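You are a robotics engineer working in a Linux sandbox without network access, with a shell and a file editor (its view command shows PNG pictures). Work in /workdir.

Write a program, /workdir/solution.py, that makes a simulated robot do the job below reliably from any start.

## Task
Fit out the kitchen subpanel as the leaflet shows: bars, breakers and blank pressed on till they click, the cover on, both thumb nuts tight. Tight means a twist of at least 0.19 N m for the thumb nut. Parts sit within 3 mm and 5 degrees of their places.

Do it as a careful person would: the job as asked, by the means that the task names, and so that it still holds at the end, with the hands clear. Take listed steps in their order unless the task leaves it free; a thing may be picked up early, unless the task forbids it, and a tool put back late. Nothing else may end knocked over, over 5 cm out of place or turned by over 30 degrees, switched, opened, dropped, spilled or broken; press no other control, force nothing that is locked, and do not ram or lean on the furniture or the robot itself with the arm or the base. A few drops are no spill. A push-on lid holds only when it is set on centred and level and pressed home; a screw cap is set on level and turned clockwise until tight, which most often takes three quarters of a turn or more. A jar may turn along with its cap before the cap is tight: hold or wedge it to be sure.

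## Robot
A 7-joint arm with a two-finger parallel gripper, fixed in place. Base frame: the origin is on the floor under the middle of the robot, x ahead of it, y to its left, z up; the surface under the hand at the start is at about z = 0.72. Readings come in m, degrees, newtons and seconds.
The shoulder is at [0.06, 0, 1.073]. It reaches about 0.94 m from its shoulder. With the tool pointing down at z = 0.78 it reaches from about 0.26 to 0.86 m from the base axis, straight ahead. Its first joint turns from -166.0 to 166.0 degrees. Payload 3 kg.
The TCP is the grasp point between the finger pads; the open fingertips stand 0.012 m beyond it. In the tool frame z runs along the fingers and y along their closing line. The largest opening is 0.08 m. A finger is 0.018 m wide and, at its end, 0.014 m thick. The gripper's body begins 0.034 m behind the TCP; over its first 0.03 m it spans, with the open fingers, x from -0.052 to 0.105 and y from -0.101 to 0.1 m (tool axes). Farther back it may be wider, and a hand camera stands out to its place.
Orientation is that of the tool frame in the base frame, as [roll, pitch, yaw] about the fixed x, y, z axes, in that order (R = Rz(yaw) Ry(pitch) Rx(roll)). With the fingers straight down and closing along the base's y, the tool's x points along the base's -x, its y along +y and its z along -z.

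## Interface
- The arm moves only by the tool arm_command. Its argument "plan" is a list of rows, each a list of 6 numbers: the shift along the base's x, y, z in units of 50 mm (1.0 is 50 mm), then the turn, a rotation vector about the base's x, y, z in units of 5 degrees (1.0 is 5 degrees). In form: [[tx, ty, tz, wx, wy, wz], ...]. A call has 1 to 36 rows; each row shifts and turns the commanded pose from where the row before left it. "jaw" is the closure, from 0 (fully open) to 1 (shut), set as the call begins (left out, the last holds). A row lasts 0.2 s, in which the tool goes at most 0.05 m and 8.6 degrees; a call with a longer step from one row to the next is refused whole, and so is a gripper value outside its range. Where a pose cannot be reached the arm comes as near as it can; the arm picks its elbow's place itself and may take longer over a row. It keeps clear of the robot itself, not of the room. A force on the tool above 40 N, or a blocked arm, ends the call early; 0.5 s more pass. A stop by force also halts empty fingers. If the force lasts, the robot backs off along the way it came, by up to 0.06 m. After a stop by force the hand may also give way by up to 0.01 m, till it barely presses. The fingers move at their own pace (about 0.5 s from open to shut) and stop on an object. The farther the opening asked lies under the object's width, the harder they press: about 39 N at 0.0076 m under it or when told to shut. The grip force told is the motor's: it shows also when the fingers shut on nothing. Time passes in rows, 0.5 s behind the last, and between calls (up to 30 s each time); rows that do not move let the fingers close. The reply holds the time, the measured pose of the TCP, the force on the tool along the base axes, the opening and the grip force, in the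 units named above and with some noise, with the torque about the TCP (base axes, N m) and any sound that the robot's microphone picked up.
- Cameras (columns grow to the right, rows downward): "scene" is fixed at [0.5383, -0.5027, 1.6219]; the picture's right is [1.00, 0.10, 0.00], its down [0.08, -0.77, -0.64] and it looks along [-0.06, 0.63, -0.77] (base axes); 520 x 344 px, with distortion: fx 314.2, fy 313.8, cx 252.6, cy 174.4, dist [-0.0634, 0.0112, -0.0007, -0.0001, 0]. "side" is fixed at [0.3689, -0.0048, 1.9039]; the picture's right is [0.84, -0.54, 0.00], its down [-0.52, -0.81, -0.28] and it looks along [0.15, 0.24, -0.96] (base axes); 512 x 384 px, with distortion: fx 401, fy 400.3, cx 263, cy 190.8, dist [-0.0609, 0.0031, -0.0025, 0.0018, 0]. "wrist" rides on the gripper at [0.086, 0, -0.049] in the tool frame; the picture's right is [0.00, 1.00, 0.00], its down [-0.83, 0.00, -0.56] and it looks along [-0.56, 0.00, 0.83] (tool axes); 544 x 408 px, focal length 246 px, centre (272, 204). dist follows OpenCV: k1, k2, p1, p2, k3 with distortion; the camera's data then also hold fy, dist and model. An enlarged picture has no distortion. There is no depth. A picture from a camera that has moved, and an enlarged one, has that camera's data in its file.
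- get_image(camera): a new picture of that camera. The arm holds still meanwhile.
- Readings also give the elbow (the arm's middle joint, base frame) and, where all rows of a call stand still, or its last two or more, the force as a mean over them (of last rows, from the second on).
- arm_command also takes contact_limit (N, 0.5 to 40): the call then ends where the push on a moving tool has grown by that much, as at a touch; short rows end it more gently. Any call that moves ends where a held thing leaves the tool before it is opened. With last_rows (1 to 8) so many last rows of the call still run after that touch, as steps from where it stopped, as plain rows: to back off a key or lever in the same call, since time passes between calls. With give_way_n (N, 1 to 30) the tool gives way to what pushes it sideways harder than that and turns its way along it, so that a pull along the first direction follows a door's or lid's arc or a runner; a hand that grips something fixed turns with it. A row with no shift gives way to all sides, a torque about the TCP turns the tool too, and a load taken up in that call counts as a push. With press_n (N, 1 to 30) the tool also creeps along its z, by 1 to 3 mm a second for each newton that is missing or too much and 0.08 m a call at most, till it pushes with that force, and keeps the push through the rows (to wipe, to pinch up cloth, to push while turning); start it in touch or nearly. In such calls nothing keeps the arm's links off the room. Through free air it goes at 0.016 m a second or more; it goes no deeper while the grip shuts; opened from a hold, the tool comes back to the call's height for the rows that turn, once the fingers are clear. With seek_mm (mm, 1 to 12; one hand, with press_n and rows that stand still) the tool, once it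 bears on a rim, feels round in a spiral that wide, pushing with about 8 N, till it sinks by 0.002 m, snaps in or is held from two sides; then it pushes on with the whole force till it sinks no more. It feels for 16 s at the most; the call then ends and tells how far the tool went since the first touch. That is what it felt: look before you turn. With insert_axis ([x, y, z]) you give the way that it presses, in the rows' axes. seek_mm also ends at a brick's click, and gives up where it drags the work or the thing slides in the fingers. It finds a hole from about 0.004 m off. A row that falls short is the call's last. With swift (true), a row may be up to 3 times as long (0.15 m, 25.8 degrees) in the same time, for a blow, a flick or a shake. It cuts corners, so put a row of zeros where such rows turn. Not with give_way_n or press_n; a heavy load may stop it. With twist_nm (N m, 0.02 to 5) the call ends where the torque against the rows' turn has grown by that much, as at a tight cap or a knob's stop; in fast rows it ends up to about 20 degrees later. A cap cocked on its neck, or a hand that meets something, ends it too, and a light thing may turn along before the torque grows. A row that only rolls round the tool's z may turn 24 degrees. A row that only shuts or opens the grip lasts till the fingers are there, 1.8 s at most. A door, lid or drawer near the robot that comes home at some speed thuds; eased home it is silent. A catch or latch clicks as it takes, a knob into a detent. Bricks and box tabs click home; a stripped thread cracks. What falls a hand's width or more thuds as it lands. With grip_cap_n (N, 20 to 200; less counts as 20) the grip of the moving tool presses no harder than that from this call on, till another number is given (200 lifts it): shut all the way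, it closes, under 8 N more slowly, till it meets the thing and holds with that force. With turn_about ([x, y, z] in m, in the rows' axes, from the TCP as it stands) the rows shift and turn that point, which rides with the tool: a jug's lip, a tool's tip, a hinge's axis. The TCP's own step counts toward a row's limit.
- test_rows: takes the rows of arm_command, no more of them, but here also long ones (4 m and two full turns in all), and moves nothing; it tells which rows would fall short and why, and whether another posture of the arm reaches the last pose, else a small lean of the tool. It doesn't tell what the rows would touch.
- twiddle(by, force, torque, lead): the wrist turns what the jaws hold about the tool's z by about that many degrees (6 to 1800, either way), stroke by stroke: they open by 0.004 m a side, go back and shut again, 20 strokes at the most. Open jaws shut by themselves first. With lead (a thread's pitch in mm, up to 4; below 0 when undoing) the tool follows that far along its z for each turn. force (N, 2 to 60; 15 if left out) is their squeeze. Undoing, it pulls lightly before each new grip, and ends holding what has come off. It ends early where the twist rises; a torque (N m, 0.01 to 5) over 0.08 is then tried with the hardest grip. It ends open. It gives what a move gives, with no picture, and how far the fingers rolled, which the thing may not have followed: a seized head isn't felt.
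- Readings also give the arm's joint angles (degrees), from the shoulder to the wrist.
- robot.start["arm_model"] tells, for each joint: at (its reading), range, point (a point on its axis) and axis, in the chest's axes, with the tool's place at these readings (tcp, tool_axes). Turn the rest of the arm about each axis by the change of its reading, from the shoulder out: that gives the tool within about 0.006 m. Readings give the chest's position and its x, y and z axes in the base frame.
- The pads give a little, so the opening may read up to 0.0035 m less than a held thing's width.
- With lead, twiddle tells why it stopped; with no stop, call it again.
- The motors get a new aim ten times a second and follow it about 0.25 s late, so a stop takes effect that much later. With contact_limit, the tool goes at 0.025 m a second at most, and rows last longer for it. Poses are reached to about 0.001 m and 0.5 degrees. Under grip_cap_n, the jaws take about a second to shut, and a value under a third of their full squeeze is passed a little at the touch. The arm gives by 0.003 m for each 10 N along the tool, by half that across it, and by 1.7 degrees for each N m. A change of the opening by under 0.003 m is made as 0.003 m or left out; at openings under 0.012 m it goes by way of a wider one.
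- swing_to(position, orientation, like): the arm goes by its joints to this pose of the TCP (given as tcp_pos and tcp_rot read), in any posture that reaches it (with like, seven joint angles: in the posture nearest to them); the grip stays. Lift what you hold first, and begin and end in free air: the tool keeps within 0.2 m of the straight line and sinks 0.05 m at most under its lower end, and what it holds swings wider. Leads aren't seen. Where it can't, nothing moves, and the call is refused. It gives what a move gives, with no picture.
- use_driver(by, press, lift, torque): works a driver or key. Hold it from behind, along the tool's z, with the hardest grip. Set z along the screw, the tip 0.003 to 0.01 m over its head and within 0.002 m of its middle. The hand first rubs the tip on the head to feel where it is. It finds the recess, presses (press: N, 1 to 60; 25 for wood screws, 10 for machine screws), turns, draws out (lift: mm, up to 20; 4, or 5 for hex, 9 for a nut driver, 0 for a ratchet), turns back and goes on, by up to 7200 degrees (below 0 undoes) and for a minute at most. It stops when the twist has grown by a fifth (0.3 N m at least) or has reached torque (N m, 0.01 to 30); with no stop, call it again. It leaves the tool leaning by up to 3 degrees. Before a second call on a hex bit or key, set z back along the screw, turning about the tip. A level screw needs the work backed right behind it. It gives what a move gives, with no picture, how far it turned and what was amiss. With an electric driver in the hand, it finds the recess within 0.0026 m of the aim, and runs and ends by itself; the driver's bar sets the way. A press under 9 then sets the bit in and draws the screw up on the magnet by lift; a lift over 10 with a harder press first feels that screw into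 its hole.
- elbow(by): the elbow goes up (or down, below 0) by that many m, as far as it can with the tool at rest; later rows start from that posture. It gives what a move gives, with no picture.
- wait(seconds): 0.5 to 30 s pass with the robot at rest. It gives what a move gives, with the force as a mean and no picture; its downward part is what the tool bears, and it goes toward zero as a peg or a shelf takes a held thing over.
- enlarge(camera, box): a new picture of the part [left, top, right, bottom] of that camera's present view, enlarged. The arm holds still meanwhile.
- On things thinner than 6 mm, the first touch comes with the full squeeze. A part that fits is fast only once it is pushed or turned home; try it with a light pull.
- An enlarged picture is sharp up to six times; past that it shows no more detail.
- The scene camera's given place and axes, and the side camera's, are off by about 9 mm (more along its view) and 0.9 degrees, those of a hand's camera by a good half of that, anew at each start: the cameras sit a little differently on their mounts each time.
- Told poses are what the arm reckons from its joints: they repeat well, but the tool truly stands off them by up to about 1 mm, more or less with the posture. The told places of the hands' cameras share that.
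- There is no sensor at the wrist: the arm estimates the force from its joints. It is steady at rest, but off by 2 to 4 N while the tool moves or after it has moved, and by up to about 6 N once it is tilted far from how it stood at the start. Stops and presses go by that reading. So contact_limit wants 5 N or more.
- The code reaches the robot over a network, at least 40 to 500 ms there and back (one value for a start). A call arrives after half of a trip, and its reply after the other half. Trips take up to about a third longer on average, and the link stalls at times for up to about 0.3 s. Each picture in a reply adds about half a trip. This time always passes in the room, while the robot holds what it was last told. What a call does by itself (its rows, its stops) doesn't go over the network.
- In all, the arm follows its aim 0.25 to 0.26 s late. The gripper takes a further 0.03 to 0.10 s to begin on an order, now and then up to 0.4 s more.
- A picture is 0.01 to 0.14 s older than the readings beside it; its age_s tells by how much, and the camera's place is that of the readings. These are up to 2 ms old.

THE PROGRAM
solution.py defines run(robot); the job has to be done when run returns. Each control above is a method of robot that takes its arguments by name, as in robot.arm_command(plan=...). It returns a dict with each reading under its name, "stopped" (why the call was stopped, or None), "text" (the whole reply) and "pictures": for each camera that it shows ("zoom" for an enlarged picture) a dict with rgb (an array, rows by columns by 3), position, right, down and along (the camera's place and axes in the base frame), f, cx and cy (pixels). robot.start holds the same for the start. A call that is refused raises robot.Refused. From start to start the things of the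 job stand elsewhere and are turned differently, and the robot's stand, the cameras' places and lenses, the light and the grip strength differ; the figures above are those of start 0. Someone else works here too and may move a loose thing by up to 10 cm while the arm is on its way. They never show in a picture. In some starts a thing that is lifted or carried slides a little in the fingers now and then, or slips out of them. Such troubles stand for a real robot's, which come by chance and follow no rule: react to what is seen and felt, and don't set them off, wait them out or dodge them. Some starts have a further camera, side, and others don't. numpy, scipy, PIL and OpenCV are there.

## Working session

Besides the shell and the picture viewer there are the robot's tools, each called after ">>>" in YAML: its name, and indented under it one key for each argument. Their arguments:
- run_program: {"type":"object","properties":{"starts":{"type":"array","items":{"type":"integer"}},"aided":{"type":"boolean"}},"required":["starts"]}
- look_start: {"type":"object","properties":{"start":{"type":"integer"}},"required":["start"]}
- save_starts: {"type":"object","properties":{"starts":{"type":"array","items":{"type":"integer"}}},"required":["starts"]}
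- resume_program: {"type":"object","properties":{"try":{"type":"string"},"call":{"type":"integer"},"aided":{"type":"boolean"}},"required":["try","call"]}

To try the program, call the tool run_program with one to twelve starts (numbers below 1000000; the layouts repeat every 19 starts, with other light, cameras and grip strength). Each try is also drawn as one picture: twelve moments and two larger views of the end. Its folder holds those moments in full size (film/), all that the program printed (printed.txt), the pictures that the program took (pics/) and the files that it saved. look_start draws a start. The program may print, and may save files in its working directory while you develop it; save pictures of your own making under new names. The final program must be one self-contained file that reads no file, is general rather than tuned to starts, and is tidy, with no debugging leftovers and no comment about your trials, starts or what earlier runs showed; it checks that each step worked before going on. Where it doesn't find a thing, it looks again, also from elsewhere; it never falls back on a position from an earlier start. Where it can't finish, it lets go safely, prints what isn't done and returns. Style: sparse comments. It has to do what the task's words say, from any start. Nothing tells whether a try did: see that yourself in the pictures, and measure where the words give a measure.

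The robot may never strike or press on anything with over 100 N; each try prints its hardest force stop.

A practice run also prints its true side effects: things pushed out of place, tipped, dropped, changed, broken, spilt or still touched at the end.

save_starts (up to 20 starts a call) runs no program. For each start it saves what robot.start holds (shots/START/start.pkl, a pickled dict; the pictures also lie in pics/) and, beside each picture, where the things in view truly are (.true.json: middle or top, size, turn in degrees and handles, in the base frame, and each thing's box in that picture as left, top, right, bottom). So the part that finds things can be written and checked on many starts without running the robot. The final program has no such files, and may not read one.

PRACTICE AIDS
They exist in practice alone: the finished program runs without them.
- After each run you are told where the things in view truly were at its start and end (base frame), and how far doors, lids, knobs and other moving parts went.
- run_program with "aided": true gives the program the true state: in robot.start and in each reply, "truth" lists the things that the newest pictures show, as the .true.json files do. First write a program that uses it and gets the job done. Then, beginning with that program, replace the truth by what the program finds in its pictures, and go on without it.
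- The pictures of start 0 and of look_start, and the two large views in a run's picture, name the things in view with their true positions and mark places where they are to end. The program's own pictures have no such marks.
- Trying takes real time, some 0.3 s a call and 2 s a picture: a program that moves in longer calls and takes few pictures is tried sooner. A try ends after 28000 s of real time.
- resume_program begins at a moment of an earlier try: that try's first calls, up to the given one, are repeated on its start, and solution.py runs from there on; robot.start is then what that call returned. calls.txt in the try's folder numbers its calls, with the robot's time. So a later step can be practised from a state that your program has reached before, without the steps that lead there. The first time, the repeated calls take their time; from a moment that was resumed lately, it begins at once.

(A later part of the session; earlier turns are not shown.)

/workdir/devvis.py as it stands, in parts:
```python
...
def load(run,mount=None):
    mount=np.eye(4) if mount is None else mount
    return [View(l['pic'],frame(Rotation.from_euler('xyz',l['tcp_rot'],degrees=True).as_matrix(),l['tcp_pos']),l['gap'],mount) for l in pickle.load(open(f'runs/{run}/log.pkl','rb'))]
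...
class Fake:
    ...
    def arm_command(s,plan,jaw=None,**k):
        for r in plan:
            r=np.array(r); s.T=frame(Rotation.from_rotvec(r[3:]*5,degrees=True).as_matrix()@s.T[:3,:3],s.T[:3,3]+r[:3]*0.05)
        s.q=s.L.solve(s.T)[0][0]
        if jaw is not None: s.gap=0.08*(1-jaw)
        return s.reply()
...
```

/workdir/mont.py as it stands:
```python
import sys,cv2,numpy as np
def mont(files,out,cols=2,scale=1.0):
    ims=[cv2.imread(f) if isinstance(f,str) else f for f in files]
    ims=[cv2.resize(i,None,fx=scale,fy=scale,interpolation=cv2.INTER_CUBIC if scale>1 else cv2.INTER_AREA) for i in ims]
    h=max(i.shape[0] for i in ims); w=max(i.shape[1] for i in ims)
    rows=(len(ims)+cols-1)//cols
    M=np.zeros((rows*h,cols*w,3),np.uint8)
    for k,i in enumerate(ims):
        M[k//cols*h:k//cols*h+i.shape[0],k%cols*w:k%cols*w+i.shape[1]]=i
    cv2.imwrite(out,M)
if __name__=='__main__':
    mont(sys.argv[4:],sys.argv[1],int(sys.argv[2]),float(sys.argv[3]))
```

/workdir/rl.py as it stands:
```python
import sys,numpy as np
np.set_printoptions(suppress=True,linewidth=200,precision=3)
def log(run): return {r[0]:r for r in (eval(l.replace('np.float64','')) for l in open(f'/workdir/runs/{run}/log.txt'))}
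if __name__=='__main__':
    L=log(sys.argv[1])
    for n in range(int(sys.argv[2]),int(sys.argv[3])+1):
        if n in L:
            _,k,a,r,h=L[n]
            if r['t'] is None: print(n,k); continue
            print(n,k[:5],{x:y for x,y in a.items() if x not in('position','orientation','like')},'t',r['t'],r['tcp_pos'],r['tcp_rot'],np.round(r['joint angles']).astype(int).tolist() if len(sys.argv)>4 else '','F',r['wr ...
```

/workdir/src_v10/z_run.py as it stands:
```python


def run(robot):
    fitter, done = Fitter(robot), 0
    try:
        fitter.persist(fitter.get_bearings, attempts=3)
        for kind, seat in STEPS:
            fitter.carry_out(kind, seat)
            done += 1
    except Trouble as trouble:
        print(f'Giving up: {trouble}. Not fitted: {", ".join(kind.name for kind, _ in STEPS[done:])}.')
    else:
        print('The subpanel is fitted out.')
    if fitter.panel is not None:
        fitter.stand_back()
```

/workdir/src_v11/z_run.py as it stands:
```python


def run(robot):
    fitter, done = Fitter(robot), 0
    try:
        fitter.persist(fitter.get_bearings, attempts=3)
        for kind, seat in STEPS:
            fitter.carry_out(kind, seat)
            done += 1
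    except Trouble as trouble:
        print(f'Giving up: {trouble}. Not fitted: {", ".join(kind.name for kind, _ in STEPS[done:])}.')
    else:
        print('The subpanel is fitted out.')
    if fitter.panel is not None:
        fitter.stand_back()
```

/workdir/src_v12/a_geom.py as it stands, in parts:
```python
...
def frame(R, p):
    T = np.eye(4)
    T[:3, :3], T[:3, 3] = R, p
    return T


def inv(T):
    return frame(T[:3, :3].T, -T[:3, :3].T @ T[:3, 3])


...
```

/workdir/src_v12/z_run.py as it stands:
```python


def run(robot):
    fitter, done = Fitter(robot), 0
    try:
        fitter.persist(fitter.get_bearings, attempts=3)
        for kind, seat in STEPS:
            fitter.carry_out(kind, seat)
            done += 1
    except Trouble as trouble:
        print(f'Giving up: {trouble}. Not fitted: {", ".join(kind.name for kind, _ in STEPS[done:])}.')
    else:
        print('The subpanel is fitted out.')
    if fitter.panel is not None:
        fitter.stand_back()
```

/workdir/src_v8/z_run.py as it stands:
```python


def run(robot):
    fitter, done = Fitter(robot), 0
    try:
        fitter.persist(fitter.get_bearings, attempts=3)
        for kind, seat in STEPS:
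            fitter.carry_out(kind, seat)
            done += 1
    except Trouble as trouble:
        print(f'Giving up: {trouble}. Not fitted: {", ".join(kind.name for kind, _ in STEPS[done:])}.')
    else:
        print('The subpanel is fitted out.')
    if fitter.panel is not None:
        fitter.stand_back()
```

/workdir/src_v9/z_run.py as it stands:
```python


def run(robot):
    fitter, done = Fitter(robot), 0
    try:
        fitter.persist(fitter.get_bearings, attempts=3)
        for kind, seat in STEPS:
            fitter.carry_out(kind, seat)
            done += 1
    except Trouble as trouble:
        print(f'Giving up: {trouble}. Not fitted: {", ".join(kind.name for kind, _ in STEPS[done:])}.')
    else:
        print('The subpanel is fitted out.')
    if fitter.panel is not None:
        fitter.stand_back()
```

View /workdir/v/a.png

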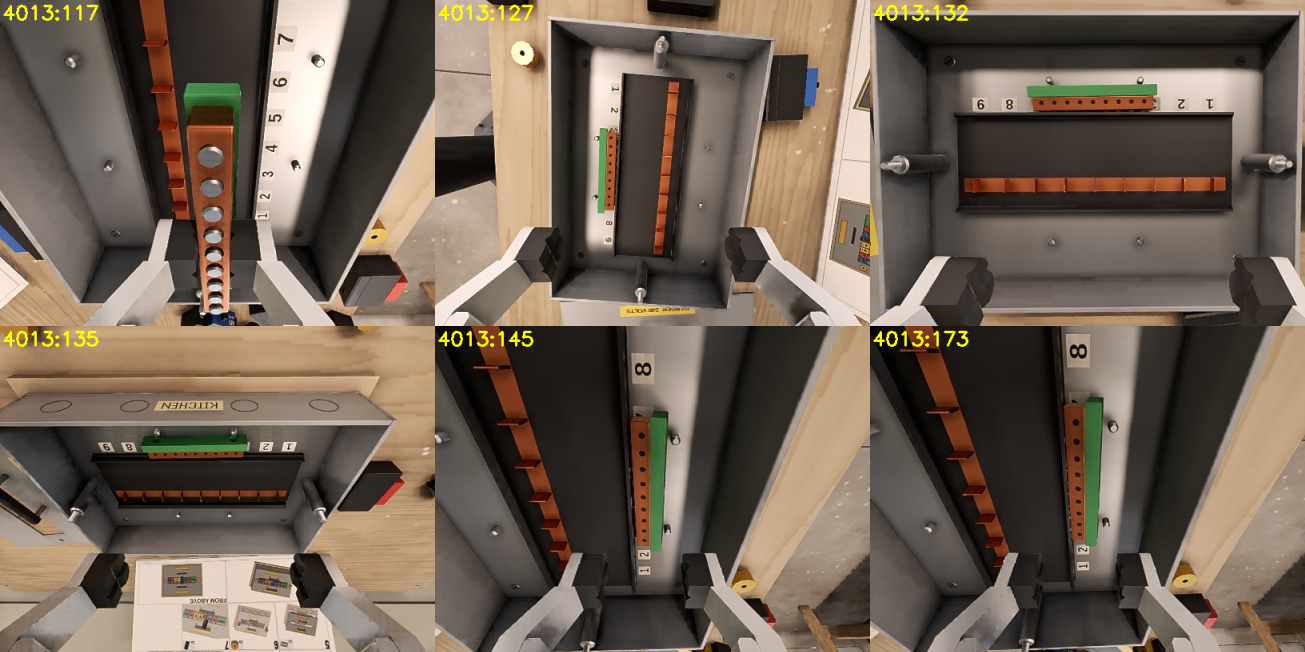

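```bash
cd /workdir && python3 - <<'E'
import sys,glob,pickle; sys.path.insert(0,'/workdir')
import rl, numpy as np
for d in sorted(glob.glob('runs/0[345]*/log.txt')):
    run=d.split('/')[1]
    if int(run[:3])<36: continue
    try: L=rl.log(run)
    except Exception as e: continue
    for n,(_,k,a,r,h) in L.items():
        s=r['stopped']
        if s and 'passed its limit' in s:
            print(run,n,k,a if k!='swing_to' else '',s[:70],r['tcp_pos'],r['tcp_rot'],r['finger_gap'])
E
python3 - <<'E'
exec(open('/workdir/devvis.py').read())
import rl
# lateral offset and roll of the hand at each bar release, in the panel frame
for d in sorted(glob.glob('runs/0[45]*/ck_2.pkl')):
    run=d.split('/')[1]
    if int(run[:3]) not in (40,45,50,58): continue
    L=rl.log(run); P=pickle.load(open(d,'rb'))['panel']; out=[]
    for n,(_,k,a,r,h) in L.items():
        if k=='arm_command' and abs(a.get('jaw',0)-0.803)<0.006 and a['plan']==3 and n+1 in L and L[n+1][3]['t']:
            T=inv(P)@frame(Rotation.from_euler('xyz',r['tcp_rot'],degrees=True).as_matrix(),r['tcp_pos']); s=np.sign(T[1,3])
            if T[2,3]<0.05 and abs(T[1,3])>0.06 and abs(T[0,3])<.02:
                f=P[:3,:3].T@np.array(r['wrist_force'])
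                out.append(f"y{abs(T[1,3])*1e3:.1f} z{T[2,3]*1e3:.1f} lean{-np.degrees(T[1,2])*s:+.1f} Fy{f[1]*s:+.1f} {'STOP' if L[n+1][3]['stopped'] else ''}")
    print(run[:3],run[9:],out)
E
```

```text
038_start1 423 arm_command {'plan': 3, 'contact_limit': 8} stopped in row 3: the force on the tool passed its limit at 40 N (the  [0.5197, 0.0216, 0.8349] [-179.9, -0.9, 89.9] 0.0435
038_start1 612 arm_command {'plan': 3, 'contact_limit': 8} stopped in row 3: the force on the tool passed its limit at 40 N (the  [0.52, 0.0222, 0.8349] [-179.9, -1.2, 90.0] 0.0435
038_start8 876 arm_command {'plan': 2, 'contact_limit': 9} stopped in row 2: the force on the tool passed its limit at 40 N (the  [0.396, 0.3332, 0.8324] [180.0, -18.1, -44.9] 0.0
038_start8 914 arm_command {'plan': 4} stopped in row 4: the force on the tool passed its limit at 86 N (the  [0.3756, 0.4293, 0.8254] [179.9, -1.3, 135.0] 0.0052
038_start8 934 arm_command {'plan': 4} stopped in row 4: the force on the tool passed its limit at 68 N (the  [0.3785, 0.4277, 0.8174] [-179.7, -1.2, -45.3] 0.0241
039_start49 165 arm_command {'plan': 3, 'jaw': 0.35250000000000004} stopped in row 1: the force on the tool passed its limit at 53 N (the  [0.3384, 0.3952, 0.7999] [-179.0, -0.1, 135.0] 0.0486
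040_start54 622 arm_command {'plan': 4, 'contact_limit': 6} stopped in row 4: the force on the tool passed its limit at 40 N (the  [0.0099, 0.6116, 0.7422] [-180.0, -0.1, -90.1] 0.0254
040_start55 456 swing_to  the force on the tool passed its limit at 63 N (the readings are from  [0.3481, 0.0875, 0.8136] [168.2, -7.9, 138.8] 0.0488
046_start3019 471 swing_to  the force on the tool passed its limit at 53 N (the readings are from  [0.449, 0.0698, 0.8642] [171.4, -20.9, -50.6] 0.0
048_start3013 64 arm_command {'plan': 11, 'press_n': 8, 'insert_axis': [0, 0, -1]} stopped in row 11: the force on the tool passed its limit at 40 N (the [0.2889, 0.3602, 0.7548] [-180.0, -5.9, -135.0] 0.0
048_start3013 73 arm_command {'plan': 9, 'press_n': 15, 'insert_axis': [0, 0, -1]} stopped in row 8: the force on the tool passed its limit at 40 N (the  [0.2859, 0.3579, 0.7548] [179.7, -5.8, -135.3] 0.0
058_start4025 104 arm_command {'plan': 7} stopped in row 6: the force on the tool passed its limit at 56 N (the  [0.2805, 0.3515, 0.7683] [-178.3, -0.7, -45.3] 0.016
040 1007 ['y71.2 z39.3 lean+0.0 Fy+0.1 ', 'y72.5 z39.3 lean-0.2 Fy+0.1 ']
040 1008 ['y71.8 z38.7 lean+0.3 Fy-0.3 ', 'y72.3 z39.6 lean-0.5 Fy-1.4 ']
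040 1009 ['y71.9 z39.4 lean-0.1 Fy-0.2 ', 'y72.2 z39.0 lean+0.8 Fy-2.1 ']
040 1010 ['y72.0 z38.9 lean+0.3 Fy+1.7 ', 'y72.2 z38.7 lean+0.5 Fy-0.0 ']
040 1011 ['y71.9 z38.8 lean+0.0 Fy-0.3 ', 'y72.2 z38.4 lean+0.3 Fy+0.0 ']
040 50 ['y72.1 z38.6 lean+0.4 Fy+0.8 ', 'y72.0 z38.8 lean-0.7 Fy-0.1 ']
040 51 ['y71.9 z39.2 lean+0.2 Fy+2.5 ', 'y72.5 z39.0 lean+0.2 Fy-1.0 ']
040 52 ['y71.7 z39.2 lean+0.1 Fy+0.3 ', 'y72.2 z38.6 lean-0.1 Fy-1.1 ']
040 53 ['y72.2 z38.9 lean+0.1 Fy+0.7 ', 'y71.7 z39.4 lean+0.0 Fy+0.5 ']
040 54 ['y72.3 z38.9 lean+0.4 Fy-0.2 ', 'y71.9 z39.2 lean-0.3 Fy-1.2 ']
040 55 ['y72.2 z39.0 lean+0.8 Fy-2.2 ', 'y71.7 z38.3 lean-0.8 Fy+2.1 ']
040 56 ['y72.2 z38.3 lean+0.5 Fy-0.1 ', 'y72.3 z37.3 lean+0.8 Fy-0.9 ']
045 2005 ['y71.9 z39.6 lean+0.3 Fy+0.1 ', 'y72.0 z41.3 lean-0.4 Fy-0.9 ']
045 2006 ['y72.1 z39.0 lean+0.2 Fy-0.6 ', 'y71.9 z39.3 lean-0.1 Fy-0.4 ']
045 2008 ['y71.8 z39.7 lean-0.2 Fy-1.6 ', 'y72.1 z38.4 lean-0.2 Fy-0.5 ']
045 3001 ['y72.1 z38.9 lean+0.5 Fy-0.5 ', 'y72.2 z39.7 lean+0.2 Fy+0.5 ']
045 3002 ['y72.2 z39.0 lean+0.1 Fy+0.7 ', 'y72.0 z41.1 lean+0.2 Fy-0.2 ']
045 3003 ['y71.8 z38.3 lean+0.2 Fy-0.8 ', 'y72.4 z40.8 lean-0.1 Fy-0.4 ']
045 3004 ['y71.8 z39.4 lean-0.1 Fy-0.7 ', 'y72.2 z37.9 lean+0.2 Fy+0.3 ']
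045 3005 ['y71.7 z39.1 lean-0.0 Fy-0.7 ', 'y72.5 z38.6 lean+0.8 Fy-0.8 ']
045 3006 ['y72.1 z39.1 lean+0.3 Fy+0.7 ', 'y71.9 z39.3 lean-0.3 Fy+2.1 ']
045 3007 ['y71.9 z38.3 lean+0.5 Fy-1.6 ', 'y72.3 z39.6 lean-0.1 Fy+3.0 ']
045 3008 ['y71.9 z39.1 lean+0.4 Fy-0.0 ', 'y72.4 z39.5 lean-0.0 Fy+1.1 ']
045 3009 ['y71.9 z38.9 lean+0.5 Fy-2.3 ', 'y72.3 z39.4 lean-0.0 Fy+2.3 ']
050 3031 ['y71.6 z38.5 lean-0.7 Fy-0.1 ', 'y72.0 z39.2 lean+0.3 Fy-0.2 ']
050 3032 ['y72.5 z39.7 lean+0.6 Fy+1.0 ', 'y71.9 z37.2 lean+0.2 Fy+0.4 ']
050 3033 ['y72.1 z38.8 lean+0.6 Fy-0.4 ', 'y71.9 z38.6 lean-0.4 Fy-0.6 ']
050 3034 ['y72.1 z39.2 lean+0.9 Fy-0.0 ', 'y72.1 z39.8 lean-0.6 Fy+0.6 ']
050 3035 ['y71.6 z38.9 lean+0.6 Fy-1.4 ', 'y72.3 z38.7 lean-0.2 Fy+2.8 ']
050 3036 ['y72.1 z38.9 lean+0.5 Fy-0.6 ', 'y72.0 z39.1 lean+0.5 Fy-1.1 ']
050 3037 ['y72.2 z42.0 lean+0.3 Fy-1.0 ', 'y71.7 z40.2 lean-0.4 Fy+0.4 ']
050 3038 ['y71.7 z39.1 lean+0.2 Fy+2.5 ', 'y72.3 z39.0 lean+0.8 Fy-0.6 ']
050 3039 ['y71.9 z38.4 lean+0.5 Fy+0.8 ', 'y72.4 z38.7 lean+0.1 Fy-0.5 ']
050 3040 ['y71.9 z38.9 lean+0.8 Fy-3.4 ', 'y72.0 z40.3 lean-0.2 Fy+2.3 ']
050 3041 ['y72.0 z38.4 lean+0.2 Fy-1.0 ', 'y71.7 z37.9 lean-0.5 Fy-0.2 ']
050 3042 ['y71.9 z38.3 lean+0.1 Fy+0.1 ', 'y72.0 z39.1 lean+0.1 Fy-2.2 ']
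058 4014 ['y71.7 z38.6 lean+0.2 Fy+0.8 ', 'y72.4 z42.4 lean+0.2 Fy+0.3 ']
058 4015 ['y72.2 z39.4 lean-0.2 Fy-0.4 ', 'y71.9 z39.0 lean-0.0 Fy+1.1 ']
058 4016 ['y71.8 z38.5 lean+0.6 Fy+0.4 ', 'y72.5 z39.5 lean-0.2 Fy-0.8 ']
058 4017 ['y71.4 z38.4 lean+0.1 Fy-0.8 ', 'y72.6 z38.7 lean+0.2 Fy+0.7 ']
058 4018 ['y72.4 z38.7 lean+0.6 Fy-0.4 ', 'y71.8 z38.7 lean+0.4 Fy-0.2 ']
058 4019 ['y72.1 z38.7 lean+1.2 Fy+0.1 ', 'y71.8 z38.5 lean-0.8 Fy-0.1 ']
058 4023 ['y71.6 z38.2 lean+0.6 Fy+1.1 ', 'y72.4 z38.8 lean-0.1 Fy-0.7 ']
058 4024 ['y71.8 z40.1 lean+0.1 Fy+0.8 ', 'y72.2 z38.8 lean+1.0 Fy-0.1 ']
058 4025 ['y72.2 z40.1 lean+0.8 Fy+0.5 STOP', 'y72.3 z39.1 lean-0.2 Fy-1.1 ']
058 4026 ['y71.6 z39.6 lean+0.1 Fy-0.6 ', 'y72.2 z38.7 lean+0.9 Fy+2.3 ']
058 4045 ['y72.0 z38.1 lean+0.7 Fy-2.0 ', 'y72.0 z38.4 lean-0.4 Fy+0.3 ']
```

```bash
cd /workdir && cat > solution.py <<'E'
def run(robot):
    def go(rows,**k):
        r=robot.arm_command(plan=rows,**k); print(r['tcp_pos'],r['tcp_rot'],r['wrist_force'],r['finger_gap'],r['grip_force'],(r['stopped'] or '')[:50])
    for i in range(10):
        go([[0,0,0.75/50,0,0,0]]*2)
    go([[0,0,3/50,0,0,0]]*6,contact_limit=30)
    robot.get_image(camera='wrist')
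E
python3 - <<'E'
import pickle
print(pickle.load(open('/workdir/runs/058_start4013/ck_0.pkl','rb'))['panel'].round(4))
E
```

```text
[[-1.300e-03  1.000e+00  1.000e-04  6.199e-01]
 [-1.000e+00 -1.300e-03  3.000e-04  9.960e-02]
 [ 3.000e-04 -1.000e-04  1.000e+00  7.202e-01]
 [ 0.000e+00  0.000e+00  0.000e+00  1.000e+00]]
```

>>> resume_program:
  try: "058_start4013"
  call: 150

```text
start 4013: the program ran to its end; ended at 296 s after 12 calls; force stops 1, the hardest at 42 N; side effects: none; picture: runs/059_start4013/film.png
truly, at the start (base frame, m): subpanel cover middle [0.661, -0.213, 0.737], turned 8.0 degrees; neutral bar middle [0.656, 0.597, 0.728], turned 25.0 degrees; ground bar middle [0.766, 0.443, 0.728], turned 0.0 degrees; double breaker middle [0.731, 0.363, 0.754], turned -94.0 degrees; red breaker middle [0.638, 0.336, 0.732], turned 116.0 degrees; blue breaker middle [0.619, 0.455, 0.732], turned -104.0 degrees; yellow breaker middle [0.451, 0.479, 0.732], turned -9.0 degrees; yellow breaker middle [0.522, 0.412, 0.732], turned -128.0 degrees; red breaker middle [0.417, 0.331, 0.732], turned -158.0 degrees; blue breaker middle [0.788, 0.221, 0.732], turned 33.0 degrees; thumb nut middle [0.453, 0.235, 0.728], turned 147.0 degrees; thumb nut middle [0.457, -0.029, 0.728], turned 167.0 degrees; filler blank middle [0.476, 0.606, 0.732], turned -103.0 degrees
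truly, at the end (base frame, m): subpanel cover middle [0.661, -0.213, 0.737], turned 8.0 degrees; neutral bar middle [0.656, 0.597, 0.728], turned 25.0 degrees; ground bar middle [0.566, 0.099, 0.743], turned 90.0 degrees; double breaker middle [0.54, 0.524, 0.754], turned -120.0 degrees; red breaker middle [0.638, 0.336, 0.732], turned 116.0 degrees; blue breaker middle [0.619, 0.455, 0.732], turned -104.0 degrees; yellow breaker middle [0.451, 0.479, 0.732], turned -9.0 degrees; yellow breaker middle [0.522, 0.412, 0.732], turned -128.0 degrees; red breaker middle [0.417, 0.331, 0.732], turned -158.0 degrees; blue breaker middle [0.788, 0.221, 0.732], turned 33.0 degrees; thumb nut middle [0.453, 0.235, 0.728], turned 147.0 degrees; thumb nut middle [0.457, -0.029, 0.728], turned 167.0 degrees; filler blank middle [0.476, 0.606, 0.732], turned -103.0 degrees; subpanel leaflet middle [0.969, 0.147, 0.853], turned -85.0 degrees
[0.5689, 0.0991, 0.7568] [179.4, -0.1, -90.0] [9.3, 2.3, -3.4] 0.0253 33.4 
[0.5689, 0.0991, 0.7569] [179.4, -0.1, -90.0] [10.9, 3.2, -9.1] 0.0253 32.7 
[0.5689, 0.0991, 0.757] [179.4, -0.1, -90.0] [13.3, 3.2, -11.5] 0.0253 33.1 
[0.5689, 0.0991, 0.757] [179.4, -0.1, -90.0] [14.8, 3.2, -16.4] 0.0253 33.0 
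[0.5689, 0.0991, 0.7571] [179.3, -0.1, -90.0] [15.2, 3.5, -17.9] 0.0253 32.9 
[0.5689, 0.0991, 0.7572] [179.2, -0.1, -90.0] [17.2, 4.2, -23.3] 0.0253 33.1 
[0.5689, 0.0991, 0.7573] [179.2, -0.1, -90.0] [18.2, 4.3, -25.6] 0.0253 32.4 
[0.569, 0.0991, 0.7573] [179.1, -0.2, -90.0] [20.3, 4.7, -30.3] 0.0253 33.2 
[0.5684, 0.0989, 0.7593] [179.0, -0.2, -90.0] [3.2, 1.3, -1.9] 0.0256 1.1 stopped in row 2: the force on the tool passed its
[0.5684, 0.0989, 0.7593] [178.9, -0.2, -90.0] [1.2, 0.9, -1.7] 0.0256 0.7 
[0.5683, 0.099, 0.7779] [178.9, -0.2, -90.0] [1.4, -0.5, -1.4] 0.0253 0.0
```

```bash
cd /workdir && cat > solution.py <<'E'
def run(robot):
    def go(rows,**k):
        r=robot.arm_command(plan=rows,**k); print(r['tcp_pos'],r['tcp_rot'],r['wrist_force'],r['finger_gap'],r['grip_force'],(r['stopped'] or '')[:50]); return r
    Z=[[0.0]*6]*3
    for i in range(8):
        robot.arm_command(plan=Z+[[0,0,0.8/50,0,0,0]]+Z[:1],jaw=1-0.031/0.08)
        r=go(Z,jaw=1.0)
        if r['finger_gap']<0.0235: break
    go([[0,0,3/50,0,0,0]]*8,contact_limit=30)
    robot.get_image(camera='wrist')
E
```

```text
(no output)
```

>>> resume_program:
  try: "058_start4013"
  call: 150

```text
start 4013: the program ran to its end; ended at 316 s after 12 calls; force stops 1, the hardest at 44 N; side effects: none; picture: runs/060_start4013/film.png
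truly, at the start (base frame, m): subpanel cover middle [0.661, -0.213, 0.737], turned 8.0 degrees; neutral bar middle [0.656, 0.597, 0.728], turned 25.0 degrees; ground bar middle [0.766, 0.443, 0.728], turned 0.0 degrees; double breaker middle [0.731, 0.363, 0.754], turned -94.0 degrees; red breaker middle [0.638, 0.336, 0.732], turned 116.0 degrees; blue breaker middle [0.619, 0.455, 0.732], turned -104.0 degrees; yellow breaker middle [0.451, 0.479, 0.732], turned -9.0 degrees; yellow breaker middle [0.522, 0.412, 0.732], turned -128.0 degrees; red breaker middle [0.417, 0.331, 0.732], turned -158.0 degrees; blue breaker middle [0.788, 0.221, 0.732], turned 33.0 degrees; thumb nut middle [0.453, 0.235, 0.728], turned 147.0 degrees; thumb nut middle [0.457, -0.029, 0.728], turned 167.0 degrees; filler blank middle [0.476, 0.606, 0.732], turned -103.0 degrees
truly, at the end (base frame, m): subpanel cover middle [0.661, -0.213, 0.737], turned 8.0 degrees; neutral bar middle [0.656, 0.597, 0.728], turned 25.0 degrees; ground bar middle [0.563, 0.099, 0.743], turned 90.0 degrees; double breaker middle [0.54, 0.524, 0.754], turned -120.0 degrees; red breaker middle [0.638, 0.336, 0.732], turned 116.0 degrees; blue breaker middle [0.619, 0.455, 0.732], turned -104.0 degrees; yellow breaker middle [0.451, 0.479, 0.732], turned -9.0 degrees; yellow breaker middle [0.522, 0.412, 0.732], turned -128.0 degrees; red breaker middle [0.417, 0.331, 0.732], turned -158.0 degrees; blue breaker middle [0.788, 0.221, 0.732], turned 33.0 degrees; thumb nut middle [0.453, 0.235, 0.728], turned 147.0 degrees; thumb nut middle [0.457, -0.029, 0.728], turned 167.0 degrees; filler blank middle [0.476, 0.606, 0.732], turned -103.0 degrees; subpanel leaflet middle [0.969, 0.147, 0.853],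 turned -85.0 degrees
[0.5691, 0.0989, 0.7573] [179.4, -0.1, -90.0] [7.3, 0.6, -2.8] 0.0253 32.9 
[0.5692, 0.0983, 0.7577] [179.2, -0.1, -90.0] [0.4, 0.0, 0.3] 0.0298 3.0 stopped in row 1: the force on the tool passed its
[0.5688, 0.0985, 0.759] [179.8, 0.1, -90.0] [2.1, 0.5, -2.0] 0.0246 32.7 
[0.5688, 0.0985, 0.76] [179.5, -0.1, -90.0] [2.7, -1.4, -0.8] 0.0237 33.4 
[0.5613, 0.0988, 0.7615] [178.7, -0.2, -90.0] [-19.0, -2.1, 8.2] 0.008 33.1 
[0.5694, 0.0987, 0.7739] [179.5, -0.1, -90.0] [-0.1, 1.0, -0.9] 0.0 26.2 stopped in row 5: the held thing left the tool; th
```

```bash
cd /workdir; ls; cat build.sh; wc -l src/*.py
```

```text
__pycache__
a.txt
b.txt
bars.pkl
build.sh
cal0.pkl
devlib.py
devvis.py
diag.py
dims.py
dims2.py
e1.py
e2.py
e3.py
e4.py
e5.py
e6.py
ed.py
exp1.py
exp2.py
exp3.py
exp4.py
final_v1.py
final_v2.py
lay
mc0.txt
mc1.txt
mont.py
off.py
p1.py
p2.py
p3.py
pics
replay.py
rl.py
runs
shots
show.py
showc.py
showe.py
showp.py
showu.py
showv.py
solution.py
src
src_v1
src_v10
src_v11
src_v12
src_v2
src_v3
src_v4
src_v5
src_v6
src_v7
src_v8
src_v9
start0
t1.py
t_2005.py
t_2008.py
t_2009.py
t_3010.py
t_3011.py
t_any.py
t_b2.py
t_b3.py
t_b4.py
t_bar.py
t_bar2.py
t_blank.py
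t_box.py
t_box2.py
t_c2.py
t_c3.py
t_c4.py
t_clear.py
t_close.py
t_col.py
t_cov.py
t_cov2.py
t_ex.py
t_exall.py
t_far.py
t_in.py
t_lea.py
t_lea2.py
t_lea3.py
t_lea4.py
t_m.py
t_mc.py
t_n9.py
t_near.py
t_neu.py
t_nut.py
t_pairs.py
t_pairs2.py
t_par.py
t_plan.py
t_push.py
t_route.py
t_seat.py
t_seek.py
t_skew.py
t_slip.py
t_slips.py
t_stab.py
t_stock.py
t_stock2.py
t_stud.py
t_sum.py
t_tight.py
t_tog.py
t_tog2.py
t_way.py
t_why.py
t_x.py
tidy1.py
tri.py
tri2.py
v
x_all.py
x_bar.py
x_cfg.py
x_cfg2.py
x_col.py
x_cov.py
x_cov2.py
x_drag.py
x_drop.py
x_e1.py
x_end.py
x_exa.py
x_ins.py
x_lib.py
x_nut.py
x_slip.py
x_survey.py
x_trace.py
#!/bin/bash
# usage: build.sh [tail.py]  -> solution.py
cd /workdir; cat src/[a-y]_*.py ${1:-src/z_run.py} ${@:2} > solution.py; python3 -m py_compile solution.py && wc -l solution.py
   231 src/a_geom.py
   112 src/b_models.py
   166 src/c_fit.py
   245 src/d_seek.py
   212 src/d_stray.py
   183 src/e_arm.py
   199 src/f_world.py
   318 src/g_look.py
   245 src/h_grips.py
   323 src/i_hand.py
   358 src/j_job.py
    15 src/z_run.py
  2607 total
```

```bash
cd /workdir; cat src/j_job.py
```

```text
# ---------------------------------------------------------------- the job

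def slot(number):
    return shift((number - 5) * PITCH * MM, 0, (BED + 1.5) * MM)


STEPS = [(GROUND_BAR, shift(0, -PINS * MM, (FLOOR + 0.5) * MM)), (NEUTRAL_BAR, shift(0, PINS * MM, (FLOOR + 0.5) * MM)),
         (DOUBLE, slot(1.5)), (RED_BREAKER, slot(3)), (BLUE_BREAKER, slot(4)),
         (YELLOW_BREAKER, slot(6)), (YELLOW_BREAKER, slot(7)), (RED_BREAKER, slot(8)), (BLUE_BREAKER, slot(9)),
         (COVER, shift(z=LEDGE * MM)),
         (NUT, shift(-STUD * MM, 0, (LEDGE + SHEET) * MM)), (NUT, shift(STUD * MM, 0, (LEDGE + SHEET) * MM)),
         (BLANK, shift(z=(LEDGE + SHEET - 4) * MM))]
CROWN = Shape(STUDS + [Solid(apply(seat, solid.corners) / MM) for kind, seat in STEPS if kind in BREAKERS
                       for solid in kind.shape.solids[1:]], [circle(x, 0, 79.8, 2.1) for x in (-STUD, STUD)], step=1.2)
THREAD, HIGH_GRIP, LOW_GRIP, NUT_GAP = 6.3 * MM, 24.7 * MM, 17.5 * MM, 32 * MM
TIGHT = 0.19


class Fitter(Handler):
    """Fits the parts into the panel."""

    def __init__(self, robot):
        super().__init__(robot)
        self.current = None
        self.local = None  # the panel's pose as last seen from close by

    def get_bearings(self):
        far = self.find_panel()
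        self.take_stock(far + self.survey(*WIDE_SURVEY), 0.55)
        if self.lacking():
            self.take_stock(self.survey(*CLOSE_SURVEY), 0.52)

    def plan(self, kind, seats):
        """The next move for a part of this kind. It is looked at closely before anything roundabout is done for it."""
        self.search(kind)
        if kind is NUT:
            self.check_studs()
        strays = [t for t in self.things if t.astray]
        loose = sorted((t for t in self.loose(kind) if not t.astray), key=lambda t: (t is not self.current, t.rest > 0))
        ways = self.next_move, self.awkward_move, self.way_to_clear, self.way_to_push
        for group, way in itertools.product((strays, loose), ways):
            for thing in group:
                move = way(thing, seats)
                if move:
                    return move
            for thing in group:
                if not thing.confirmed:
                    self.inspect(thing)
                    return self.plan(kind, seats)
        for thing in strays + loose:
            thing.confirmed = False
        raise Trouble(f'the {kind.name} cannot be got at')

    def check_studs(self):
        """A nut that has fallen onto a stud is left there to be screwed down."""
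        for thing, seat in itertools.product(self.loose(NUT), [self.panel @ seat for kind, seat in STEPS if kind is NUT]):
            off = apply(inv(seat), thing.centre)
            if thing.confirmed and np.linalg.norm(off[:2]) < 4 * MM and off[2] < 19 * MM and abs(thing.pose[2, 2]) > 0.95:
                thing.pose, thing.astray, thing.fitted = seat, False, True
                raise Trouble('the nut has fallen onto a stud')

    def fetch(self, kind, seats):
        """Takes a part upright, regripping it as needed. Gives the seat that it can be brought to."""
        seen = None
        for _ in range(24):
            thing, grip, spot = self.plan(kind, seats)
            self.current = thing
            if thing is not seen and not thing.astray:
                seen = thing if self.inspect(thing) else None
                continue
            seen, thing.confirmed = None, False
            if grip.push is not None:
                self.shove(thing, grip)
            elif spot is not None:
                self.take(thing, grip)
                self.set_down(spot)
            elif thing.rest:
                self.roll(thing, grip)
            else:
                self.take(thing, grip)
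                return inv(self.panel) @ self.at_seat([grip], seats)[grip]
        raise Trouble(f'the {kind.name} would not stand up')

    def sight(self, seat):
        """The tool pose that brings the held part to its seat, from one picture of both."""
        kind = self.held.kind
        inside = kind in BARS + BREAKERS
        view = self.look_at_hand(apply(self.panel @ seat, (box(70, 60, 1) if inside else box(40, 30, 1)).corners))
        others = [(t.kind.bulk, t.pose) for t in self.things if t.fitted and (inside or t.kind not in BREAKERS)]
        others.append((kind.shape, self.arm.tool @ self.in_hand))
        shape = PANEL.shape if inside else CROWN
        panel, agreement = fit([view], shape, self.panel, slack(2, 0.2, 0.01, 0.2), (2, 1.2, 0.8, 0.6), others)
        self.local = panel if agreement > (0.5 if inside else 0.65) else self.panel
        sag = inv(self.arm.tool) @ self.arm.aim if kind is COVER else UPRIGHT
        return self.local @ seat @ inv(self.in_hand) @ sag

    def lower_to(self, seat, high, low, aside=UPRIGHT):
        """Brings the held part down where there is room beside its seat, and then onto it."""
        arm, beside = self.arm, aside @ seat
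        self.travel(raised(self.panel @ beside @ inv(self.in_hand), high))
        goal = self.sight(beside)
        path = [raised(goal, high), raised(goal, low)]
        if self.held.kind in BARS:
            path.append(raised(self.local @ seat @ inv(self.in_hand), low))
        if arm.follow(path, contact_limit=8):
            raise Trouble(f'the {self.held.kind.name} met something over its place')
        goal = self.sight(seat)
        arm.follow([raised(goal, low)], rest=1)
        arm.follow([raised(goal, -4 * MM)], stride=0.0015, contact_limit=6)
        self.check_hold()

    def height_over(self, seat):
        return (self.arm.tool @ self.in_hand)[2, 3] - (self.panel @ seat)[2, 3]

    def press_till_click(self, snaps):
        arm = self.arm
        for force in (12, 20, 26, 30):
            if arm.snaps == snaps:
                arm.press(force)
        arm.ease()
        return arm.snaps > snaps

    def leave(self, seat):
        thing = self.held
        self.let_go(self.width + (4.5 if thing.kind in BARS else 8) * MM, 0.08)
        thing.pose, thing.fitted = self.panel @ seat, True

    def snap_in(self, seat):
        arm, kind, snaps = self.arm, self.held.kind, self.arm.snaps
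        if kind in BARS:
            self.lower_to(seat, 0.078, 0.025, shift(y=-13 * MM - seat[1, 3]))
        elif kind in BREAKERS:
            self.lower_to(seat, 0.078, 0.013, shift(2.5 * MM))
        else:
            self.lower_to(seat, 0.04, 0.017)
        if arm.snaps == snaps and self.height_over(seat) > 4 * MM:
            arm.press(12, seek_mm=4)
        if not self.press_till_click(snaps):
            raise Trouble(f'the {kind.name} did not click')
        self.leave(seat)

    def lay_on(self, seat):
        """Lowers the cover over the breakers and the studs."""
        for feel in (False, True, True):
            self.lower_to(seat, 0.05, 0.022)
            if feel and self.height_over(seat) > 2.5 * MM:
                self.arm.press(10, seek_mm=4)
            self.look_at_hand()
            corners = apply(inv(self.panel @ seat) @ self.arm.tool @ self.in_hand, rectangle(STUD * MM, 0.05, 0))
            if corners[:, 2].max() < 4.5 * MM:
                return self.leave(seat)
            self.arm.follow([raised(self.arm.tool, 0.003), raised(self.arm.tool, 0.035)], stride=0.008)
        raise Trouble('the cover does not go on')

    def over_stud(self, seat):
        """The tool's pose at the foot of a stud, with the fingers beside the breakers and room to turn."""
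        hands = [self.panel @ shift(*seat[:3, 3]) @ spin(EZ, yaw) @ DOWN for yaw in (0, 180)]
        postures, reached = self.linkage.solve([raised(T, 0.03) @ spin(EZ, a) for T in hands for a in (-45, 45)])
        costs = self.linkage.strain(postures) + 100 * ~reached + abs(postures[:, 6] - self.linkage.easy[6].mean()) / 10
        return hands[costs.reshape(2, 2).sum(1).argmin()]

    def start_nut(self, seat):
        """Sets the nut on the tip of its stud and gives it a first turn."""
        arm, thing = self.arm, self.held
        yaw = heading((inv(self.panel) @ self.over_stud(seat))[:3, 1]) + 15 - heading(self.in_hand[1])
        start = shift(*seat[:3, 3] + THREAD * EZ) @ spin(EZ, yaw)
        self.lower_to(start, 0.035, 0.02)
        for feel in (True, True, False):
            self.look_at_hand()
            if self.height_over(start) < (1.8 if feel else 2.3) * MM:
                break
            if not feel:
                raise Trouble('the nut does not find its stud')
            arm.press(8, seek_mm=4)
            arm.follow([arm.tool])
        arm.follow([raised(arm.aim, -1.5 * MM) @ spin(EZ, 30)])
        self.held, thing.pose, thing.fitted = None, self.panel @ seat, True

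    def screw_down(self, seat):
        arm, hand = self.arm, self.local @ inv(self.panel) @ self.over_stud(seat)
        if np.linalg.norm((arm.tool - hand)[:3, 3]) > 0.04:
            arm.jaws(NUT_GAP)
            self.travel(raised(hand, 0.07))
        try:
            self.run_down(hand)
            self.tighten(hand)
        finally:
            arm.follow([raised(arm.aim, 0.02), raised(hand, 0.09)], gap=NUT_GAP, stride=0.02)

    def nut_height(self, hand):
        """How far the nut on this stud still stands over the cover."""
        arm, foot = self.arm, hand @ DOWN
        arm.follow([raised(hand, HIGH_GRIP)], gap=NUT_GAP, roll=20)
        view = self.view(apply(foot, box(22, 22, (-4, 26)).corners))
        T, agreement = max((fit_part([view], NUT, raised(foot, z * MM), slack(1, 5, 0.3, 10), (3, 2, 1, 0.6))
                            for z in (0, 3, 6)), key=lambda f: f[1])
        if agreement < 0.6:
            self.forget(self.occupant(inv(self.panel) @ foot))
            raise Trouble('the nut is not on its stud')
        return T[2, 3] - foot[2, 3]

    def run_down(self, hand):
        """Spins the nut down by quarter turns, with the fingertips above the breakers."""
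        arm, high, before = self.arm, raised(hand, HIGH_GRIP), np.inf
        for _ in range(6):
            height = self.nut_height(hand)
            if height < (0.6 if before - height > 0.3 * MM else 1.3) * MM:
                return
            push = 1.5 * MM * (before - height < 0.5 * MM)
            for _ in range(int(min(4 * height / MM + 1, 14))):
                arm.follow([high @ spin(EZ, -45)], gap=NUT_GAP, roll=20)
                if arm.follow([raised(high, -push) @ spin(EZ, 45)], gap=SHUT, roll=12) or arm.gap < 0.02:
                    break
            before = height
        raise Trouble('the nut does not run down')

    def stroke(self, hand, gap):
        """A short turn with the fingers deep beside the nut. Gives the twists and the openings along it."""
        arm, low, readings = self.arm, raised(hand, LOW_GRIP), []
        arm.follow([low @ spin(EZ, -20)], gap=NUT_GAP, stride=0.005)
        arm.jaws(gap)
        for yaw in range(-16, 21, 4):
            arm.follow([low @ spin(EZ, yaw)])
            readings.append((arm.reply['wrist_torque'][2], arm.gap))
        return np.transpose(readings)

    def tighten(self, hand):
        """The nut is tight when the wrist feels it and the pads ride over its corners."""
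        idle, signs = self.stroke(hand, NUT_GAP)[0].mean(), 0
        for _ in range(16):
            twists, gaps = self.stroke(hand, SHUT)
            felt, rise = np.sort(twists)[-3:].mean() - idle, (gaps - np.minimum.accumulate(gaps)).max()
            signs += felt > TIGHT + (0.06 if rise > 0.5 * MM else 0.25)
            if signs == 2:
                return
        raise Trouble('the nut does not get tight')

    def occupant(self, seat):
        place = (self.panel @ seat)[:3, 3]
        return next((t for t in self.things if t.fitted and np.linalg.norm(t.pose[:3, 3] - place) < 3 * MM
                     and t.kind is not COVER), None)

    def clear_sides(self, seat):
        """Moves off the small parts that could not be got at with the cover on."""
        self.search(COVER)
        for thing in [t for t in self.loose(NUT) + self.loose(BLANK) if not t.astray]:
            covered = Obstacles(self.bodies(thing) + [(COVER.bulk, self.panel @ seat), (STAND, UPRIGHT)], self.panel)
            grips = grips_at(thing.kind, thing.rest)
            if thing in self.things and not self.usable(thing.pose, grips, covered, 1, 5 * MM) and self.inspect(thing):
                wishes = dict(rest=thing.rest, then=[grip for grip in grips if grip.final or thing.rest])
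                move = (self.way_to_move(thing, grips, **wishes)
                        or self.way_to_move(thing, awkward_grips_at(thing.kind, thing.rest), **wishes))
                if move:
                    self.take(*move[:2])
                    self.set_down(move[2])

    def press_again(self, kind, pose):
        """Grips a part where it sits loose and presses it on. Tells whether it clicked."""
        arm = self.arm
        *_, grip = self.at_seat([grip for grip in grips_at(kind, 0) if grip.final], [pose])
        goal = raised(pose @ grip.pose, (5 if kind in BREAKERS else 1) * MM)
        arm.jaws(grip.width + 8 * MM)
        self.travel(raised(goal, LIFT))
        self.descend(goal)
        arm.jaws(SHUT)
        clicked = abs(arm.gap - grip.width) < 4 * MM and self.press_till_click(arm.snaps)
        self.let_go(grip.width + 8 * MM)
        return clicked

    def press_home(self):
        """Presses on again what has been heard to pop off. Bars are out of reach once breakers stand beside them."""
        arm = self.arm
        for thing in sorted(self.things, key=lambda t: np.linalg.norm(t.centre - arm.tool[:3, 3])):
            if arm.pops and thing.fitted and thing.kind not in (COVER, NUT):
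                grips = [grip for grip in grips_at(thing.kind, 0) if grip.final]
                if thing.kind not in BARS or self.usable(thing.pose, grips, self.obstacles(thing), 1, 0):
                    with contextlib.suppress(Trouble):
                        arm.pops -= self.persist(self.press_again, thing.kind, thing.pose, attempts=2)
        arm.pops = 0

    def blank_fell_in(self, seat):
        """Black on black, a blank that has fallen into its slot is told by feel. It is pressed home there."""
        pose = self.panel @ seat
        if BLANK in self.lacking() and any(np.linalg.norm((place - pose[:3, 3])[:2]) < 0.04 for place in self.missed_at):
            with contextlib.suppress(Trouble):
                return self.press_again(BLANK, pose)
        return False

    def install(self, kind, seat):
        if kind is COVER:
            self.clear_sides(seat)
        if kind is BLANK and self.blank_fell_in(seat):
            return
        if not (kind is NUT and self.occupant(seat)):
            put = {COVER: self.lay_on, NUT: self.start_nut}.get(kind, self.snap_in)
            put(self.fetch(kind, self.ways_in(kind, seat)))
        if kind is NUT:
            self.screw_down(seat)

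    def ways_in(self, kind, seat):
        return [self.panel @ seat @ spin(EZ, yaw) for yaw in range(0, 360, 180 if kind in BARS else max(kind.period, 90))]

    def mind_slip(self):
        """Gives up a part that has slipped. If the fingers have shut on a narrower piece of it, it is let down first."""
        arm, thing = self.arm, self.held
        if thing and arm.gap < self.width - 3 * MM:
            arm.jaws(SHUT)
            if arm.gap > 1.5 * MM:
                arm.follow([raised(arm.tool, min(0.0, self.ground + 0.015 - arm.tool[2, 3]))], 0.003, contact_limit=8)
                self.let_go(self.grip.gap)
            else:
                thing.pose, self.held = arm.tool @ self.in_hand, None
            self.forget(thing)
            self.dropped.add(thing.kind)

    def recover(self):
        """Gets the hand free and empty after a trouble."""
        arm, thing = self.arm, self.held
        if self.panel is None:
            return
        for stray in self.things:
            stray.confirmed &= not stray.astray
        self.mind_slip()
        low = self.ground + (0.17 if thing else 0.12) - arm.tool[2, 3]
        if low > 0:
            arm.follow([raised(arm.aim, low)], stride=0.02)
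            self.mind_slip()
        if self.held:
            spot = self.free_spot(thing, self.grip, self.lay)
            if spot is None:
                raise Trouble(f'there is no room to set the {thing.kind.name} down')
            self.set_down(spot)

    def persist(self, action, *args, attempts=16):
        """Does something, clearing up and trying again after each trouble."""
        for attempt in range(attempts):
            try:
                if attempt:
                    self.recover()
                return action(*args)
            except Exception as trouble:
                last = str(trouble)
                print(f'Trouble: {last}.')
        raise Trouble(last)

    def carry_out(self, kind, seat):
        self.persist(self.install, kind, seat)
        self.press_home()

    def stand_back(self):
        """Sets down what is still held and takes the hand clear."""
        arm = self.arm
        with contextlib.suppress(Trouble):
            self.persist(self.recover, attempts=4)
        with contextlib.suppress(Trouble):
            self.persist(lambda: self.travel(self.linkage.forward(self.overhead(arm.q))[0][0]), attempts=3)
```

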